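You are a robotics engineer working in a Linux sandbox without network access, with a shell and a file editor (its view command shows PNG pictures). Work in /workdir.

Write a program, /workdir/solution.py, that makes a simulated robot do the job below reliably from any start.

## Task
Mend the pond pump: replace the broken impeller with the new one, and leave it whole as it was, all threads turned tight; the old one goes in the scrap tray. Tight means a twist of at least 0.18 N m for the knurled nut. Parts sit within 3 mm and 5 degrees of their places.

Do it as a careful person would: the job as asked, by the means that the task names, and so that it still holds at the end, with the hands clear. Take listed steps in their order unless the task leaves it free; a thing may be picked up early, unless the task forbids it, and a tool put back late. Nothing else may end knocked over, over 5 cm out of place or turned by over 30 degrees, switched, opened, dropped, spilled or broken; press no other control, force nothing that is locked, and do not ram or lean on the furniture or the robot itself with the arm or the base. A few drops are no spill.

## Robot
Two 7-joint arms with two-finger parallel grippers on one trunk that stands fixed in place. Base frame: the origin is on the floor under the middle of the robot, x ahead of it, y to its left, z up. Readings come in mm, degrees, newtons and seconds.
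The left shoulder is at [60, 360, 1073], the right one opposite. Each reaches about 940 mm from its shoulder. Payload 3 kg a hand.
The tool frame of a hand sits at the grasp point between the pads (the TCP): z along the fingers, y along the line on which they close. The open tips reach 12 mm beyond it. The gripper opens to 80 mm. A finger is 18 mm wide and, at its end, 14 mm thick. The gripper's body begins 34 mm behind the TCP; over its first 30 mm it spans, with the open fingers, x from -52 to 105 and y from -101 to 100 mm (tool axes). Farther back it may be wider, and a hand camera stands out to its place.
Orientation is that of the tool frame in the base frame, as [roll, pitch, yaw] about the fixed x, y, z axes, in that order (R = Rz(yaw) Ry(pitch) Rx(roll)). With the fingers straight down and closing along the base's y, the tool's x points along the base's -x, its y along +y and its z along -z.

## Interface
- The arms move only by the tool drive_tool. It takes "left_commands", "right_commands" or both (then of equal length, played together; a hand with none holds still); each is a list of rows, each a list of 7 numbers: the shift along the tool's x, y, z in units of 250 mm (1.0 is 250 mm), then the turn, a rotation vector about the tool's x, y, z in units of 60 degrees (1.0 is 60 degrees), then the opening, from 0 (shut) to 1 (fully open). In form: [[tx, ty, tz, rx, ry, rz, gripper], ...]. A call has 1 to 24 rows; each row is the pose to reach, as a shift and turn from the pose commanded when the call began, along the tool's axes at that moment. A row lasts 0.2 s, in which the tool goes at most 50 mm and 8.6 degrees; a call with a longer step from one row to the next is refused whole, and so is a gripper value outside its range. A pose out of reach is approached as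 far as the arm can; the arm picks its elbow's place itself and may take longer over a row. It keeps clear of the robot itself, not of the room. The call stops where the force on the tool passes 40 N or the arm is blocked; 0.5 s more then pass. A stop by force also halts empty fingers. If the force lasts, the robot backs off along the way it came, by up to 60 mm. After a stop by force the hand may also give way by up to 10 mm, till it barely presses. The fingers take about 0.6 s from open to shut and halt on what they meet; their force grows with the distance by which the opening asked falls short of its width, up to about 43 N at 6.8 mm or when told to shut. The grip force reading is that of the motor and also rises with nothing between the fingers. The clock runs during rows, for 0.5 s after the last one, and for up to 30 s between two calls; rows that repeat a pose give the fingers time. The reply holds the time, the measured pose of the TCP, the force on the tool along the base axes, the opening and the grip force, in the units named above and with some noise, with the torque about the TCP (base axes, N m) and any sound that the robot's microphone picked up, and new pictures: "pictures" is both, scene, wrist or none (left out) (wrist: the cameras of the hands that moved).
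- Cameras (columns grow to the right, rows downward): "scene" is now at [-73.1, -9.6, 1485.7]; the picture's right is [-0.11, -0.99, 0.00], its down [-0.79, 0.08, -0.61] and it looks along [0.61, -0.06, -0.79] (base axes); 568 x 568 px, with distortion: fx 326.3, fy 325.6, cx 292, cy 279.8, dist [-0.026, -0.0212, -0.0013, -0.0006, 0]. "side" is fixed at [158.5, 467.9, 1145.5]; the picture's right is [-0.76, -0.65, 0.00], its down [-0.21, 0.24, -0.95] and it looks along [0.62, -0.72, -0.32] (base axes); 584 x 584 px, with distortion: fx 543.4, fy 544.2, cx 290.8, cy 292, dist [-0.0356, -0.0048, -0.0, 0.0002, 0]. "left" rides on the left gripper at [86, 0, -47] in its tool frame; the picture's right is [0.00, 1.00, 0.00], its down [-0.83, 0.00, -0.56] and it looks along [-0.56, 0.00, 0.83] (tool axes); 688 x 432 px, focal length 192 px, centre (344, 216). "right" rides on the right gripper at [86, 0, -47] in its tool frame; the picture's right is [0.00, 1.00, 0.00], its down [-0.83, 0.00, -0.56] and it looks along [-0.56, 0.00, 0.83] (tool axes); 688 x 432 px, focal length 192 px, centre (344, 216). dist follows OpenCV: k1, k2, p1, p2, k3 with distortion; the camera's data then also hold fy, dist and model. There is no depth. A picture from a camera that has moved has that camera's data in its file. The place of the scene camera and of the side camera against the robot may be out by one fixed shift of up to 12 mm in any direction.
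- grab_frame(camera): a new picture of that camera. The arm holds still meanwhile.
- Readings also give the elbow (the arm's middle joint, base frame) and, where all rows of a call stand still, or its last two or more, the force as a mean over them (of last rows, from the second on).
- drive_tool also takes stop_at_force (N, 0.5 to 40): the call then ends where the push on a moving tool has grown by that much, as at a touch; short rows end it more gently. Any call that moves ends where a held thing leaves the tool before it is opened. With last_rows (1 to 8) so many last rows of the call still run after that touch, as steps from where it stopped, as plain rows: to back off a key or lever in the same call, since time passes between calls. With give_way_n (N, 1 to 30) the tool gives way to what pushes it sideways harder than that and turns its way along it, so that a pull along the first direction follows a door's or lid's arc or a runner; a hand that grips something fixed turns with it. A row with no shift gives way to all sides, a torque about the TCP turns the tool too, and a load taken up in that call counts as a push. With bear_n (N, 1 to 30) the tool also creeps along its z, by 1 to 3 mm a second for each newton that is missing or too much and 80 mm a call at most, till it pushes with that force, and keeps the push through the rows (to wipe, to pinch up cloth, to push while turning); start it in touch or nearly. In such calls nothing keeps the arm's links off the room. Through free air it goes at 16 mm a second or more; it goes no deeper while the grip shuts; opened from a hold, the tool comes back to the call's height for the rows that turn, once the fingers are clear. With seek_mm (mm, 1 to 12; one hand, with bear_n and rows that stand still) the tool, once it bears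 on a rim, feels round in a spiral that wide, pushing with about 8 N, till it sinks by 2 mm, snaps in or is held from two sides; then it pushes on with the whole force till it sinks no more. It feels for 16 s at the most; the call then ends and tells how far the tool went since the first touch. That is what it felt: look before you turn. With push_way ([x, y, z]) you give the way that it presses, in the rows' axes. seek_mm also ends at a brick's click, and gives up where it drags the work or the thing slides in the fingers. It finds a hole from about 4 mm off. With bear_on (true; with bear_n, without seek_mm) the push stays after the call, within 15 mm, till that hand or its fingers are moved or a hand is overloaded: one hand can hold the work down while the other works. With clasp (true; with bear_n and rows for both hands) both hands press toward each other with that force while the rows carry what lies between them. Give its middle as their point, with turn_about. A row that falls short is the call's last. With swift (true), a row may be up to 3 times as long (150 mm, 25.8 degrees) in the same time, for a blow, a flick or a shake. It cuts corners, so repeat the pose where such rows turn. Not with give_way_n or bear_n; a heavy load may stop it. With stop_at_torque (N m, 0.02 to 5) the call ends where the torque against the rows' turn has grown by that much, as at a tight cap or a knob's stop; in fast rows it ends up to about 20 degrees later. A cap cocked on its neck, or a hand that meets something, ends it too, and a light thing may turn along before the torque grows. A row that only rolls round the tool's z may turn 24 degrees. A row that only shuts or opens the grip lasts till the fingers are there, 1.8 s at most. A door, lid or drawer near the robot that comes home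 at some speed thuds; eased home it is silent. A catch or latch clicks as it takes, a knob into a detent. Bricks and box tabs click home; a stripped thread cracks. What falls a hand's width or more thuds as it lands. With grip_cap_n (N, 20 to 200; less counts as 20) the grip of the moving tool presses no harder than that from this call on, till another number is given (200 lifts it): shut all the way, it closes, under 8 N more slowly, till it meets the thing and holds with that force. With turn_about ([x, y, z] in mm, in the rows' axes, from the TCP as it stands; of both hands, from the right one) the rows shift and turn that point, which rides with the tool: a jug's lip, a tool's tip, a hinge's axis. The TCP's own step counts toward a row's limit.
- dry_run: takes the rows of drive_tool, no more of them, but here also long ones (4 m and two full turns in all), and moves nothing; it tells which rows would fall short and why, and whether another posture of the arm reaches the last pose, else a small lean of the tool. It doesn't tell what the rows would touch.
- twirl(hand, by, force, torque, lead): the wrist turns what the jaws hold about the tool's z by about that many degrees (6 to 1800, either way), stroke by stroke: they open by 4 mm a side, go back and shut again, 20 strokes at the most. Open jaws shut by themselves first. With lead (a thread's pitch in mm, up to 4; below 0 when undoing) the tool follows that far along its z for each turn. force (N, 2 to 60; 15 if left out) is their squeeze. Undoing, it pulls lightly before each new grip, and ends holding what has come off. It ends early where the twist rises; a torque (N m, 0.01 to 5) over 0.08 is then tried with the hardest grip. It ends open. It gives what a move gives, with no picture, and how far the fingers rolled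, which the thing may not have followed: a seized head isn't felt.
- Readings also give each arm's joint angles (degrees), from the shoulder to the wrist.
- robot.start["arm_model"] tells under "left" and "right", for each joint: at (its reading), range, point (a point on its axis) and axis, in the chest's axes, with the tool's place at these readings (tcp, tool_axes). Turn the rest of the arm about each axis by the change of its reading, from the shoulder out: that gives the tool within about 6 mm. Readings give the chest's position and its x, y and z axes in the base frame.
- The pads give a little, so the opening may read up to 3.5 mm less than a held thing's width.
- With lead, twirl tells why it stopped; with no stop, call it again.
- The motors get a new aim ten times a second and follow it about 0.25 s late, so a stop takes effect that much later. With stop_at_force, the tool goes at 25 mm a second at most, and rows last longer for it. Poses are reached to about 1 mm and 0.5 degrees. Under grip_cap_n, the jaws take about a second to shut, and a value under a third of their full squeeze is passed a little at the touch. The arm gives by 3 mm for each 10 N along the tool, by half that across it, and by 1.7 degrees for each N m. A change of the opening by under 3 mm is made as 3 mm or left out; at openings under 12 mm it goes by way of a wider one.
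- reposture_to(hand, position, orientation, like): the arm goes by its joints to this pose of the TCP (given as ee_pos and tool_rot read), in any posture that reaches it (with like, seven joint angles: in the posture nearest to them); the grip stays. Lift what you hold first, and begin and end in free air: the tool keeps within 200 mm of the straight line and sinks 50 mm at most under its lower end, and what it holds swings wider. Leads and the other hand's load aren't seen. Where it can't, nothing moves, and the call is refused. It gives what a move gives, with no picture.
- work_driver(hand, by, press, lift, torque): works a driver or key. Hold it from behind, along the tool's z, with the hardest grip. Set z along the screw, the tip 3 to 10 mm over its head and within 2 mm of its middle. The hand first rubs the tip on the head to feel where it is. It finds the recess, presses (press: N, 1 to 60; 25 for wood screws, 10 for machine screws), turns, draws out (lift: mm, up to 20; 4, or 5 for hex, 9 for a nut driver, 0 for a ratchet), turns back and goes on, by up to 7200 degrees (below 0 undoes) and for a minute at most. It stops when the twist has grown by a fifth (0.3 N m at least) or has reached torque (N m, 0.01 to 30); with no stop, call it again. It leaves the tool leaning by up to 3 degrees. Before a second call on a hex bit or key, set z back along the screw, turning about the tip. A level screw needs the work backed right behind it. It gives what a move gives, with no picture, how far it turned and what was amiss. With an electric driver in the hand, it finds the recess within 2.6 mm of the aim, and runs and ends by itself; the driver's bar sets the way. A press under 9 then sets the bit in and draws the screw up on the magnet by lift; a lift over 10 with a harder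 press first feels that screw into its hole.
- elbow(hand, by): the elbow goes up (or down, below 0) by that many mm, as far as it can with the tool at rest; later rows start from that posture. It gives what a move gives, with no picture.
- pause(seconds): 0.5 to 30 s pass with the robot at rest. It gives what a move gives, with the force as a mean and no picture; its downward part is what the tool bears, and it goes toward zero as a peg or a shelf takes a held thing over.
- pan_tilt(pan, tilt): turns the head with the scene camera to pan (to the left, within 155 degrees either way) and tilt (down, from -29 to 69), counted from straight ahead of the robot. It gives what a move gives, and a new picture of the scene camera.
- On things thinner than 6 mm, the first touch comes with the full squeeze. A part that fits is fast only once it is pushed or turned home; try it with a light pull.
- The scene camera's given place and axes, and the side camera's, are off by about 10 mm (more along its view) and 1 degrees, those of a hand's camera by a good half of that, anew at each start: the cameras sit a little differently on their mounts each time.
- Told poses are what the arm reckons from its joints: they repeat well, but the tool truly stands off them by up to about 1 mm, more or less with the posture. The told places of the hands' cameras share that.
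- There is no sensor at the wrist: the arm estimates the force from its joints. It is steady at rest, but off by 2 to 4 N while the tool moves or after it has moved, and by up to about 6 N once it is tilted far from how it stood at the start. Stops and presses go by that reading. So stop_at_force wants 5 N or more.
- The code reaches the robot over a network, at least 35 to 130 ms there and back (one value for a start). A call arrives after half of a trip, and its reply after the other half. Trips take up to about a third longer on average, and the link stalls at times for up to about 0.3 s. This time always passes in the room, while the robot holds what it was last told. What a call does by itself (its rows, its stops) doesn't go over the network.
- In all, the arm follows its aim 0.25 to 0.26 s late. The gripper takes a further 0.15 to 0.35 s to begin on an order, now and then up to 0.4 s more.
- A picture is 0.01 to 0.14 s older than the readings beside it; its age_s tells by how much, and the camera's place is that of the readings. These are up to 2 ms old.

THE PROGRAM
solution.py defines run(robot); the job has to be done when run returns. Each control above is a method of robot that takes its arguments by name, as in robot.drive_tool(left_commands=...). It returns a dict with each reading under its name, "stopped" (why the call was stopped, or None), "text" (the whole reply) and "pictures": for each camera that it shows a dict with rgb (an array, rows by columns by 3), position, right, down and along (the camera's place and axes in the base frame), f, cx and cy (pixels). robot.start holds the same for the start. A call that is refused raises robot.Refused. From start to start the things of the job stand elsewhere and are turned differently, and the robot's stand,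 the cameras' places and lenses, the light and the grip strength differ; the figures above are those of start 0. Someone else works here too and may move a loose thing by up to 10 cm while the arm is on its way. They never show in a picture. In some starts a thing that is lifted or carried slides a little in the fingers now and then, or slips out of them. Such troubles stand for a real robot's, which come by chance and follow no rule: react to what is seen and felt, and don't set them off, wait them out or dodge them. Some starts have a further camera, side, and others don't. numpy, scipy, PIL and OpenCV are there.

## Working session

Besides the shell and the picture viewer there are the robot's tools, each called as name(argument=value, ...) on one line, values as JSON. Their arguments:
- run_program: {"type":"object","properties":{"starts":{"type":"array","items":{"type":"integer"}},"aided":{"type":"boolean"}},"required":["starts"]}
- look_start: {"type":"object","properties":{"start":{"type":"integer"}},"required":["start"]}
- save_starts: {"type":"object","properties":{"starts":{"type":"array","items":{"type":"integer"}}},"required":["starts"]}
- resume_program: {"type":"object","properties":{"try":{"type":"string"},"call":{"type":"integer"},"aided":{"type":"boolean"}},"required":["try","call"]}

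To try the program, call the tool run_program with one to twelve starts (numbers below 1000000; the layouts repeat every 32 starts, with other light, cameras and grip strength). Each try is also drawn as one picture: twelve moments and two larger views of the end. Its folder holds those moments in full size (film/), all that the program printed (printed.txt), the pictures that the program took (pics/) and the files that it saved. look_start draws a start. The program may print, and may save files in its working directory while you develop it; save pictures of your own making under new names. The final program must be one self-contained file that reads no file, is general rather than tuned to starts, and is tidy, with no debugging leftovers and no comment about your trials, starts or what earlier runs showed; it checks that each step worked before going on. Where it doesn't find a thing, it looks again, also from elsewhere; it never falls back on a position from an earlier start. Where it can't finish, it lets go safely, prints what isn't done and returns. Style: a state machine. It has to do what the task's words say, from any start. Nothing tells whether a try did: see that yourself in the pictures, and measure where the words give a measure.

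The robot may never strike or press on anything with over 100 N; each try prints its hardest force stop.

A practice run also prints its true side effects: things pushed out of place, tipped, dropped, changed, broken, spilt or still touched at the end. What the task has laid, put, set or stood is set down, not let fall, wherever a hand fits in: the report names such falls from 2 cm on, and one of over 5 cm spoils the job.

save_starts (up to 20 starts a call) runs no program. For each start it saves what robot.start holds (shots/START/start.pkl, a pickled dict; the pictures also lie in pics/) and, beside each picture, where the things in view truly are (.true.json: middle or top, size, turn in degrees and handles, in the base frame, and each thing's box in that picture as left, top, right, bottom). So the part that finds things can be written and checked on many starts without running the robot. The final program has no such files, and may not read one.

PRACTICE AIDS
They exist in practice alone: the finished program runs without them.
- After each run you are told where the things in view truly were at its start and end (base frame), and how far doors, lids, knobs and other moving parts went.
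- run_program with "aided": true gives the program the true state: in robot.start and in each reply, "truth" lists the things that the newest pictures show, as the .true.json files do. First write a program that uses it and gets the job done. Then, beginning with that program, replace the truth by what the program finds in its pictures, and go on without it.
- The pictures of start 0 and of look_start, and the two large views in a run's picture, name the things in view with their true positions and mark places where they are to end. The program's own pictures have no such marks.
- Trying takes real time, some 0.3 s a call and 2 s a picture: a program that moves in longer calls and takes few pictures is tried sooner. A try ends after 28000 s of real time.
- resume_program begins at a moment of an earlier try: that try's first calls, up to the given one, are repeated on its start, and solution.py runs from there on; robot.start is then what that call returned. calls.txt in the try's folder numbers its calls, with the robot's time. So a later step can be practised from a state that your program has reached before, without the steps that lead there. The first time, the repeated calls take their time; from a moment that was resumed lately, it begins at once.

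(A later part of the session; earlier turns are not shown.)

run_program(starts=[5013,5016,5017,5018,5019,5020,5021,5022,5023,5024,5025,5026])

```text
start 5013: the program ran to its end; ended at 1120 s after 517 calls; force stops 0; side effects: none; picture: runs/044_start5013/film.png
truly, at the start (base frame, mm): pump housing middle [725.0, 217.0, 783.0], turned -46.0 degrees; new impeller middle [553.0, 486.0, 765.0], turned -120.0 degrees; pump cover middle [710.0, 212.0, 826.0], turned -46.0 degrees; knurled nut middle [745.0, 175.0, 824.0], turned -46.0 degrees; knurled nut middle [660.0, 200.0, 824.0], turned -46.0 degrees; strainer cage middle [710.0, 212.0, 840.0], turned -46.0 degrees; scrap tray top [829.0, -29.0, 744.0], turned -78.0 degrees
truly, at the end (base frame, mm): pump housing middle [725.0, 218.0, 783.0], turned -46.0 degrees; new impeller middle [710.0, 212.0, 796.0], turned 41.0 degrees; pump cover middle [710.0, 212.0, 826.0], turned -46.0 degrees; knurled nut middle [745.0, 176.0, 824.0], turned -108.0 degrees; knurled nut middle [723.0, 261.0, 824.0], turned 180.0 degrees; knurled nut middle [660.0, 200.0, 824.0], turned -95.0 degrees; strainer cage middle [709.0, 212.0, 840.0], turned -48.0 degrees; broken impeller middle [832.0, -30.0, 778.0], turned -46.0 degrees; scrap tray top [829.0, -29.0, 744.0], turned -78.0 degrees
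Trying to take the cage off: the strainer cage slipped out of the fingers.
The pump is mended.

start 5016: the program ran to its end; ended at 985 s after 481 calls; force stops 0; side effects: none; picture: runs/044_start5016/film.png
truly, at the start (base frame, mm): pump housing middle [673.0, -83.0, 783.0], turned -63.0 degrees; new impeller middle [905.0, 136.0, 774.0], turned -86.0 degrees; pump cover middle [657.0, -83.0, 826.0], turned -63.0 degrees; knurled nut middle [685.0, -41.0, 824.0], turned -63.0 degrees; knurled nut middle [606.0, -80.0, 824.0], turned -63.0 degrees; strainer cage middle [657.0, -83.0, 840.0], turned -63.0 degrees; scrap tray top [716.0, -386.0, 744.0], turned -102.0 degrees; scrap tray middle [716.0, -386.0, 755.0], turned -102.0 degrees
truly, at the end (base frame, mm): pump housing middle [672.0, -83.0, 783.0], turned -63.0 degrees; new impeller middle [656.0, -84.0, 796.0], turned -86.0 degrees; pump cover middle [657.0, -83.0, 826.0], turned -63.0 degrees; knurled nut middle [684.0, -40.0, 824.0], turned -161.0 degrees; knurled nut middle [605.0, -81.0, 824.0], turned 146.0 degrees; strainer cage middle [656.0, -83.0, 840.0], turned -64.0 degrees; broken impeller middle [719.0, -388.0, 778.0], turned -63.0 degrees; scrap tray top [716.0, -386.0, 744.0], turned -102.0 degrees
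The pump is mended.

start 5017: the program ran to its end; ended at 1251 s after 559 calls; force stops 0; side effects: none; picture: runs/044_start5017/film.png
truly, at the start (base frame, mm): pump housing middle [739.0, 339.0, 783.0], turned -73.0 degrees; new impeller middle [602.0, 574.0, 774.0], turned -52.0 degrees; pump cover middle [723.0, 341.0, 826.0], turned -73.0 degrees; knurled nut middle [738.0, 292.0, 824.0], turned -73.0 degrees; knurled nut middle [758.0, 378.0, 824.0], turned -73.0 degrees; knurled nut middle [673.0, 353.0, 824.0], turned -73.0 degrees; strainer cage middle [723.0, 341.0, 840.0], turned -73.0 degrees; scrap tray top [785.0, 15.0, 744.0], turned -81.0 degrees; scrap tray middle [785.0, 15.0, 755.0], turned -81.0 degrees
truly, at the end (base frame, mm): pump housing middle [739.0, 340.0, 783.0], turned -72.0 degrees; new impeller middle [723.0, 342.0, 796.0], turned -47.0 degrees; pump cover middle [723.0, 342.0, 826.0], turned -73.0 degrees; knurled nut middle [738.0, 294.0, 824.0], turned 134.0 degrees; knurled nut middle [757.0, 380.0, 824.0], turned -142.0 degrees; knurled nut middle [673.0, 353.0, 824.0], turned 4.0 degrees; strainer cage middle [723.0, 342.0, 840.0], turned -73.0 degrees; broken impeller middle [789.0, 12.0, 778.0], turned -71.0 degrees; scrap tray top [785.0, 15.0, 744.0], turned -81.0 degrees
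Trying to undo the nuts: the knurled nut slipped out of the fingers.
Trying to seat the new impeller: the new impeller is not where it was.
Trying to seat the new impeller: the new impeller slipped out of the fingers.
Trying to turn the nuts tight: the knurled nut slipped out of the fingers.
The pump is mended.

start 5018: the program ran to its end; ended at 2000 s after 588 calls; force stops 0; side effects: none; picture: runs/044_start5018/film.png
truly, at the start (base frame, mm): pump housing middle [746.0, 216.0, 783.0], turned -82.0 degrees; new impeller middle [579.0, 266.0, 774.0], turned 30.0 degrees; pump cover middle [730.0, 221.0, 826.0], turned -82.0 degrees; knurled nut middle [770.0, 253.0, 824.0], turned -82.0 degrees; knurled nut middle [683.0, 241.0, 824.0], turned -82.0 degrees; strainer cage middle [730.0, 221.0, 840.0], turned -82.0 degrees; scrap tray top [855.0, -44.0, 744.0], turned -78.0 degrees; parts board middle [741.0, 473.0, 753.0], turned -78.0 degrees
truly, at the end (base frame, mm): pump housing middle [745.0, 218.0, 783.0], turned -83.0 degrees; new impeller middle [729.0, 223.0, 796.0], turned 30.0 degrees; pump cover middle [730.0, 223.0, 826.0], turned -83.0 degrees; knurled nut middle [735.0, 172.0, 824.0], turned 20.0 degrees; knurled nut middle [770.0, 253.0, 824.0], turned 123.0 degrees; knurled nut middle [682.0, 242.0, 824.0], turned -160.0 degrees; strainer cage middle [729.0, 223.0, 840.0], turned -171.0 degrees; broken impeller middle [858.0, -44.0, 778.0], turned -146.0 degrees; scrap tray top [855.0, -44.0, 744.0], turned -78.0 degrees
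Trying to take the cage off: the strainer cage slipped out of the fingers.
Trying to take the cage off: the pump is not to be seen.
Trying to take the cage off: the pump is not to be seen.
Trying to put the broken impeller in the tray: the place for the broken impeller is not level.
Trying to press the cage on: the strainer cage slipped out of the fingers.
The pump is mended.

start 5019: the program ran to its end; ended at 1017 s after 479 calls; force stops 0; side effects: none; picture: runs/044_start5019/film.png
truly, at the start (base frame, mm): pump housing middle [721.0, -24.0, 783.0], turned -67.0 degrees; new impeller middle [694.0, 179.0, 774.0], turned -45.0 degrees; pump cover middle [704.0, -24.0, 826.0], turned -67.0 degrees; knurled nut middle [735.0, 17.0, 824.0], turned -67.0 degrees; knurled nut middle [654.0, -17.0, 824.0], turned -67.0 degrees; strainer cage middle [704.0, -24.0, 840.0], turned -67.0 degrees; scrap tray top [773.0, -314.0, 744.0], turned -94.0 degrees; parts board middle [815.0, 214.0, 753.0], turned -94.0 degrees; scrap tray middle [773.0, -314.0, 755.0], turned -94.0 degrees
truly, at the end (base frame, mm): pump housing middle [720.0, -24.0, 783.0], turned -67.0 degrees; new impeller middle [704.0, -23.0, 796.0], turned -45.0 degrees; pump cover middle [705.0, -23.0, 826.0], turned -67.0 degrees; knurled nut middle [735.0, 18.0, 824.0], turned -161.0 degrees; knurled nut middle [654.0, -17.0, 824.0], turned 138.0 degrees; strainer cage middle [704.0, -23.0, 840.0], turned -67.0 degrees; broken impeller middle [777.0, -316.0, 778.0], turned -67.0 degrees; scrap tray top [773.0, -314.0, 744.0], turned -94.0 degrees
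The pump is mended.

start 5020: the program ran to its end; ended at 949 s after 471 calls; force stops 0; side effects: none; picture: runs/044_start5020/film.png
truly, at the start (base frame, mm): pump housing middle [760.0, 113.0, 783.0], turned -93.0 degrees; new impeller middle [818.0, 386.0, 774.0], turned 129.0 degrees; pump cover middle [746.0, 120.0, 826.0], turned -93.0 degrees; knurled nut middle [743.0, 70.0, 824.0], turned -93.0 degrees; knurled nut middle [704.0, 149.0, 824.0], turned -93.0 degrees; strainer cage middle [746.0, 120.0, 840.0], turned -93.0 degrees; scrap tray top [752.0, -135.0, 744.0], turned -92.0 degrees; parts board middle [806.0, 327.0, 753.0], turned -76.0 degrees; scrap tray middle [752.0, -135.0, 755.0], turned -92.0 degrees
truly, at the end (base frame, mm): pump housing middle [760.0, 114.0, 783.0], turned -94.0 degrees; new impeller middle [746.0, 122.0, 796.0], turned 129.0 degrees; pump cover middle [746.0, 121.0, 826.0], turned -94.0 degrees; knurled nut middle [743.0, 71.0, 824.0], turned 170.0 degrees; knurled nut middle [792.0, 144.0, 824.0], turned -132.0 degrees; knurled nut middle [704.0, 150.0, 824.0], turned -143.0 degrees; strainer cage middle [746.0, 122.0, 840.0], turned -94.0 degrees; broken impeller middle [758.0, -136.0, 778.0], turned -93.0 degrees; scrap tray top [752.0, -135.0, 744.0], turned -92.0 degrees
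The pump is mended.

start 5021: the program ran to its end; ended at 1007 s after 501 calls; force stops 0; side effects: none; picture: runs/044_start5021/film.png
truly, at the start (base frame, mm): pump housing middle [727.0, -15.0, 783.0], turned -132.0 degrees; new impeller middle [676.0, 265.0, 774.0], turned 101.0 degrees; pump cover middle [721.0, 0.0, 826.0], turned -132.0 degrees; knurled nut middle [687.0, -38.0, 824.0], turned -132.0 degrees; knurled nut middle [705.0, 48.0, 824.0], turned -132.0 degrees; strainer cage middle [721.0, 0.0, 840.0], turned -132.0 degrees; scrap tray top [810.0, -249.0, 744.0], turned -88.0 degrees; scrap tray middle [810.0, -249.0, 755.0], turned -88.0 degrees; parts board middle [796.0, 281.0, 753.0], turned -88.0 degrees
truly, at the end (base frame, mm): pump housing middle [726.0, -17.0, 783.0], turned -133.0 degrees; new impeller middle [721.0, -2.0, 796.0], turned 101.0 degrees; pump cover middle [721.0, -2.0, 826.0], turned -134.0 degrees; knurled nut middle [686.0, -39.0, 824.0], turned 132.0 degrees; knurled nut middle [706.0, 47.0, 824.0], turned 131.0 degrees; strainer cage middle [720.0, -2.0, 840.0], turned -133.0 degrees; broken impeller middle [816.0, -250.0, 778.0], turned -133.0 degrees; scrap tray top [810.0, -249.0, 744.0], turned -88.0 degrees
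The pump is mended.

start 5022: the program ran to its end; ended at 1003 s after 480 calls; force stops 0; side effects: none; picture: runs/044_start5022/film.png
truly, at the start (base frame, mm): pump housing middle [683.0, 334.0, 783.0], turned -57.0 degrees; new impeller middle [532.0, 507.0, 774.0], turned -102.0 degrees; pump cover middle [667.0, 332.0, 826.0], turned -57.0 degrees; knurled nut middle [690.0, 378.0, 824.0], turned -57.0 degrees; knurled nut middle [616.0, 330.0, 824.0], turned -57.0 degrees; strainer cage middle [667.0, 332.0, 840.0], turned -57.0 degrees; scrap tray top [817.0, 50.0, 744.0], turned -79.0 degrees; scrap tray middle [817.0, 50.0, 755.0], turned -79.0 degrees
truly, at the end (base frame, mm): pump housing middle [682.0, 335.0, 783.0], turned -57.0 degrees; new impeller middle [666.0, 333.0, 796.0], turned -102.0 degrees; pump cover middle [666.0, 333.0, 826.0], turned -57.0 degrees; knurled nut middle [689.0, 378.0, 824.0], turned 168.0 degrees; knurled nut middle [615.0, 330.0, 824.0], turned 112.0 degrees; strainer cage middle [666.0, 333.0, 840.0], turned -57.0 degrees; broken impeller middle [823.0, 47.0, 778.0], turned -57.0 degrees; scrap tray top [817.0, 50.0, 744.0], turned -79.0 degrees
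Trying to turn the nuts tight: the knurled nut is not where it was.
The pump is mended.

start 5023: the program ran to its end; ended at 1011 s after 485 calls; force stops 0; side effects: none; picture: runs/044_start5023/film.png
truly, at the start (base frame, mm): pump housing middle [720.0, -103.0, 783.0], turned -78.0 degrees; new impeller middle [705.0, 136.0, 774.0], turned 127.0 degrees; pump cover middle [704.0, -99.0, 826.0], turned -78.0 degrees; knurled nut middle [742.0, -65.0, 824.0], turned -78.0 degrees; knurled nut middle [656.0, -83.0, 824.0], turned -78.0 degrees; strainer cage middle [704.0, -99.0, 840.0], turned -78.0 degrees; scrap tray top [731.0, -410.0, 744.0], turned -104.0 degrees; parts board middle [764.0, 72.0, 753.0], turned -79.0 degrees; scrap tray middle [731.0, -410.0, 755.0], turned -104.0 degrees
truly, at the end (base frame, mm): pump housing middle [720.0, -103.0, 783.0], turned -79.0 degrees; new impeller middle [704.0, -98.0, 796.0], turned 126.0 degrees; pump cover middle [705.0, -99.0, 826.0], turned -79.0 degrees; knurled nut middle [743.0, -65.0, 824.0], turned -156.0 degrees; knurled nut middle [656.0, -82.0, 824.0], turned -158.0 degrees; strainer cage middle [704.0, -99.0, 840.0], turned -76.0 degrees; broken impeller middle [733.0, -412.0, 778.0], turned -79.0 degrees; scrap tray top [731.0, -410.0, 744.0], turned -104.0 degrees
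Trying to turn the nuts tight: the knurled nut slipped out of the fingers.
The pump is mended.

start 5024: the program ran to its end; ended at 1140 s after 526 calls; force stops 0; side effects: none; picture: runs/044_start5024/film.png
truly, at the start (base frame, mm): pump housing middle [685.0, -97.0, 783.0], turned -123.0 degrees; new impeller middle [670.0, 197.0, 774.0], turned -33.0 degrees; pump cover middle [676.0, -84.0, 826.0], turned -123.0 degrees; knurled nut middle [727.0, -86.0, 824.0], turned -123.0 degrees; knurled nut middle [653.0, -38.0, 824.0], turned -123.0 degrees; strainer cage middle [676.0, -83.0, 840.0], turned -123.0 degrees; scrap tray top [746.0, -339.0, 744.0], turned -97.0 degrees; parts board middle [810.0, 187.0, 753.0], turned -97.0 degrees; scrap tray middle [746.0, -339.0, 755.0], turned -97.0 degrees
truly, at the end (base frame, mm): pump housing middle [683.0, -97.0, 783.0], turned -123.0 degrees; new impeller middle [675.0, -83.0, 796.0], turned 130.0 degrees; pump cover middle [675.0, -84.0, 826.0], turned -123.0 degrees; knurled nut middle [647.0, -126.0, 824.0], turned 149.0 degrees; knurled nut middle [726.0, -86.0, 824.0], turned -129.0 degrees; knurled nut middle [652.0, -38.0, 824.0], turned 43.0 degrees; strainer cage middle [675.0, -84.0, 840.0], turned -123.0 degrees; broken impeller middle [748.0, -341.0, 778.0], turned -123.0 degrees; scrap tray top [746.0, -339.0, 744.0], turned -97.0 degrees
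Trying to seat the new impeller: the new impeller slipped out of the fingers.
Trying to seat the new impeller: the new impeller slipped out of the fingers.
The pump is mended.

start 5025: the program ran to its end; ended at 1020 s after 481 calls; force stops 0; side effects: none; picture: runs/044_start5025/film.png
truly, at the start (base frame, mm): pump housing middle [662.0, 134.0, 783.0], turned -85.0 degrees; new impeller middle [717.0, 352.0, 774.0], turned -152.0 degrees; pump cover middle [647.0, 140.0, 826.0], turned -85.0 degrees; knurled nut middle [651.0, 89.0, 824.0], turned -85.0 degrees; knurled nut middle [601.0, 162.0, 824.0], turned -85.0 degrees; strainer cage middle [647.0, 140.0, 840.0], turned -85.0 degrees; scrap tray top [798.0, -65.0, 744.0], turned -87.0 degrees; scrap tray middle [798.0, -65.0, 755.0], turned -87.0 degrees; parts board middle [767.0, 464.0, 753.0], turned -87.0 degrees
truly, at the end (base frame, mm): pump housing middle [662.0, 135.0, 783.0], turned -85.0 degrees; new impeller middle [647.0, 141.0, 796.0], turned -152.0 degrees; pump cover middle [647.0, 140.0, 826.0], turned -85.0 degrees; knurled nut middle [651.0, 90.0, 824.0], turned -149.0 degrees; knurled nut middle [600.0, 162.0, 824.0], turned -160.0 degrees; strainer cage middle [646.0, 141.0, 840.0], turned -84.0 degrees; broken impeller middle [803.0, -65.0, 778.0], turned -84.0 degrees; scrap tray top [798.0, -65.0, 744.0], turned -87.0 degrees
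Trying to turn the nuts tight: the knurled nut is not where it was.
The pump is mended.

start 5026: the program ran to its end; ended at 1152 s after 530 calls; force stops 0; side effects: none; picture: runs/044_start5026/film.png
truly, at the start (base frame, mm): pump housing middle [818.0, 125.0, 783.0], turned -138.0 degrees; new impeller middle [657.0, 280.0, 774.0], turned -136.0 degrees; pump cover middle [814.0, 141.0, 826.0], turned -138.0 degrees; knurled nut middle [776.0, 107.0, 824.0], turned -138.0 degrees; knurled nut middle [803.0, 191.0, 824.0], turned -138.0 degrees; strainer cage middle [814.0, 141.0, 840.0], turned -138.0 degrees; scrap tray top [822.0, -138.0, 744.0], turned -86.0 degrees; scrap tray middle [822.0, -138.0, 755.0], turned -86.0 degrees; parts board middle [713.0, 302.0, 753.0], turned -95.0 degrees
truly, at the end (base frame, mm): pump housing middle [818.0, 125.0, 783.0], turned -137.0 degrees; new impeller middle [813.0, 141.0, 796.0], turned -134.0 degrees; pump cover middle [814.0, 140.0, 826.0], turned -137.0 degrees; knurled nut middle [776.0, 106.0, 824.0], turned 152.0 degrees; knurled nut middle [862.0, 126.0, 824.0], turned 43.0 degrees; knurled nut middle [801.0, 191.0, 824.0], turned 126.0 degrees; strainer cage middle [813.0, 141.0, 840.0], turned -140.0 degrees; broken impeller middle [826.0, -140.0, 778.0], turned -136.0 degrees; scrap tray top [822.0, -138.0, 744.0], turned -86.0 degrees
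Trying to undo the nuts: the knurled nut slipped out of the fingers.
Trying to turn the nuts tight: the knurled nut slipped out of the fingers.
The pump is mended.
```

```bash
cd /workdir && cmp solution.py final_v10.py && echo same && wc solution.py && ls runs/044_start5018 && ls runs/044_start5018/pics | wc -l && cat runs/044_start5018/printed.txt
```

```text
same
 1720  9929 83340 solution.py
calls.txt
film
film.png
pics
printed.txt
solution.py
330
Trying to take the cage off: the strainer cage slipped out of the fingers.
Trying to take the cage off: the pump is not to be seen.
Trying to take the cage off: the pump is not to be seen.
Trying to put the broken impeller in the tray: the place for the broken impeller is not level.
Trying to press the cage on: the strainer cage slipped out of the fingers.
The pump is mended.
```

View /workdir/runs/044_start5018/film.png

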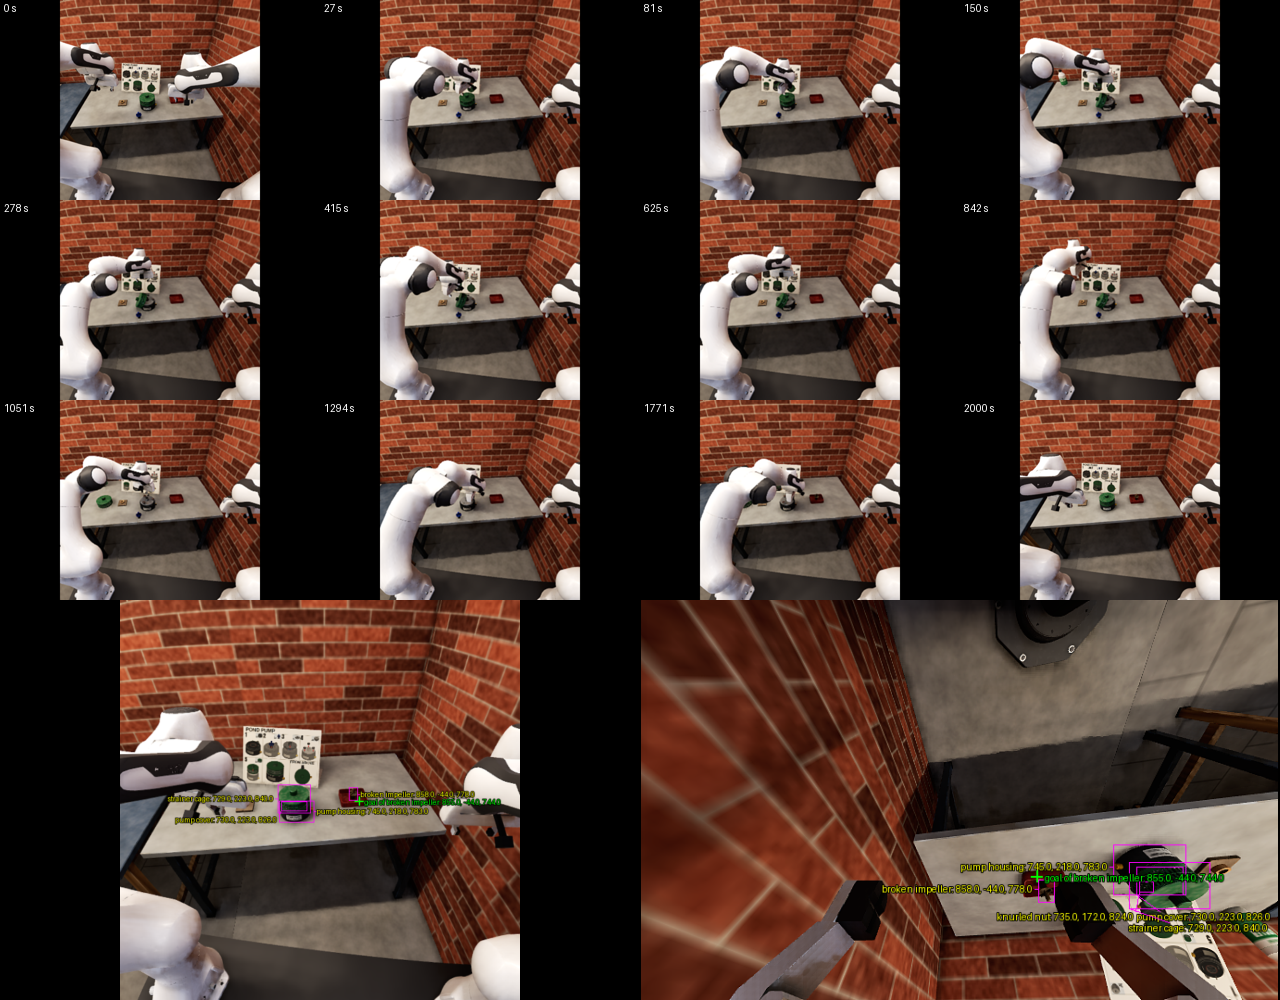

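```bash
cd /workdir && ls runs/044_start5018/film && head -c 9000 runs/044_start5018/calls.txt | cut -c1-200 | head -120
```

```text
00_0s.png
01_27s.png
02_81s.png
03_150s.png
04_278s.png
05_415s.png
06_625s.png
07_842s.png
08_1051s.png
09_1294s.png
10_1771s.png
11_2000s.png
1 1.6 s reposture_to
2 2.8 s drive_tool
3 5.0 s reposture_to
4 6.2 s drive_tool
5 9.2 s reposture_to
6 11.6 s reposture_to
7 13.7 s drive_tool
8 17.6 s drive_tool
9 22.1 s drive_tool
10 26.8 s drive_tool
11 29.3 s drive_tool
12 31.9 s drive_tool
13 46.0 s drive_tool
14 49.6 s drive_tool
15 52.0 s drive_tool
16 59.5 s drive_tool
17 62.1 s drive_tool
18 64.6 s drive_tool
19 80.8 s drive_tool
20 82.3 s drive_tool
21 84.4 s drive_tool
22 86.1 s drive_tool
23 87.5 s drive_tool
24 88.6 s drive_tool
25 89.9 s drive_tool
26 92.5 s drive_tool
27 94.9 s drive_tool
28 126.7 s drive_tool
29 129.3 s drive_tool
30 132.1 s drive_tool
31 149.9 s drive_tool
32 152.2 s drive_tool
33 154.8 s drive_tool
34 186.4 s drive_tool
35 188.8 s drive_tool
36 221.6 s drive_tool
37 224.2 s drive_tool
38 226.8 s drive_tool
39 249.4 s drive_tool
40 252.0 s drive_tool
41 254.5 s drive_tool
42 277.6 s drive_tool
43 280.3 s drive_tool
44 283.1 s drive_tool
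45 311.4 s drive_tool
46 313.8 s drive_tool
47 342.5 s drive_tool
48 344.9 s drive_tool
49 347.3 s drive_tool
50 380.5 s drive_tool
51 382.9 s drive_tool
52 415.4 s drive_tool
53 417.9 s drive_tool
54 420.5 s drive_tool
55 453.3 s drive_tool
56 455.7 s drive_tool
57 487.7 s drive_tool
58 490.3 s drive_tool
59 492.9 s drive_tool
60 506.5 s drive_tool
61 508.9 s drive_tool
62 516.8 s drive_tool
63 519.3 s drive_tool
64 522.1 s drive_tool
65 538.1 s drive_tool
66 539.6 s drive_tool
67 541.6 s drive_tool
68 543.5 s drive_tool
69 546.0 s drive_tool
70 548.4 s drive_tool
71 550.0 s drive_tool
72 551.1 s drive_tool
73 552.3 s drive_tool
74 554.5 s drive_tool
75 556.9 s drive_tool
76 588.7 s drive_tool
77 591.1 s drive_tool
78 593.7 s drive_tool
79 625.3 s drive_tool
80 627.9 s drive_tool
81 630.5 s drive_tool
82 647.6 s drive_tool
83 650.0 s drive_tool
84 682.8 s drive_tool
85 685.6 s drive_tool
86 688.1 s drive_tool
87 709.5 s drive_tool
88 711.8 s drive_tool
89 734.9 s drive_tool
90 737.2 s drive_tool
91 769.5 s drive_tool
92 771.8 s drive_tool
93 774.2 s drive_tool
94 807.0 s drive_tool
95 809.6 s drive_tool
96 841.6 s drive_tool
97 844.0 s drive_tool
98 846.6 s drive_tool
99 860.8 s drive_tool
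100 863.1 s drive_tool
101 871.1 s drive_tool
102 873.6 s drive_tool
103 876.2 s drive_tool
104 893.1 s drive_tool
105 894.7 s drive_tool
106 896.6 s drive_tool
107 898.6 s drive_tool
108 901.0 s drive_tool
109 903.4 s drive_tool
110 905.0 s drive_tool
111 906.1 s drive_tool
112 907.3 s drive_tool
113 909.6 s drive_tool
114 912.0 s drive_tool
115 943.8 s drive_tool
116 946.4 s drive_tool
117 949.0 s drive_tool
118 981.2 s drive_tool
119 983.0 s drive_tool
120 984.1 s drive_tool
```

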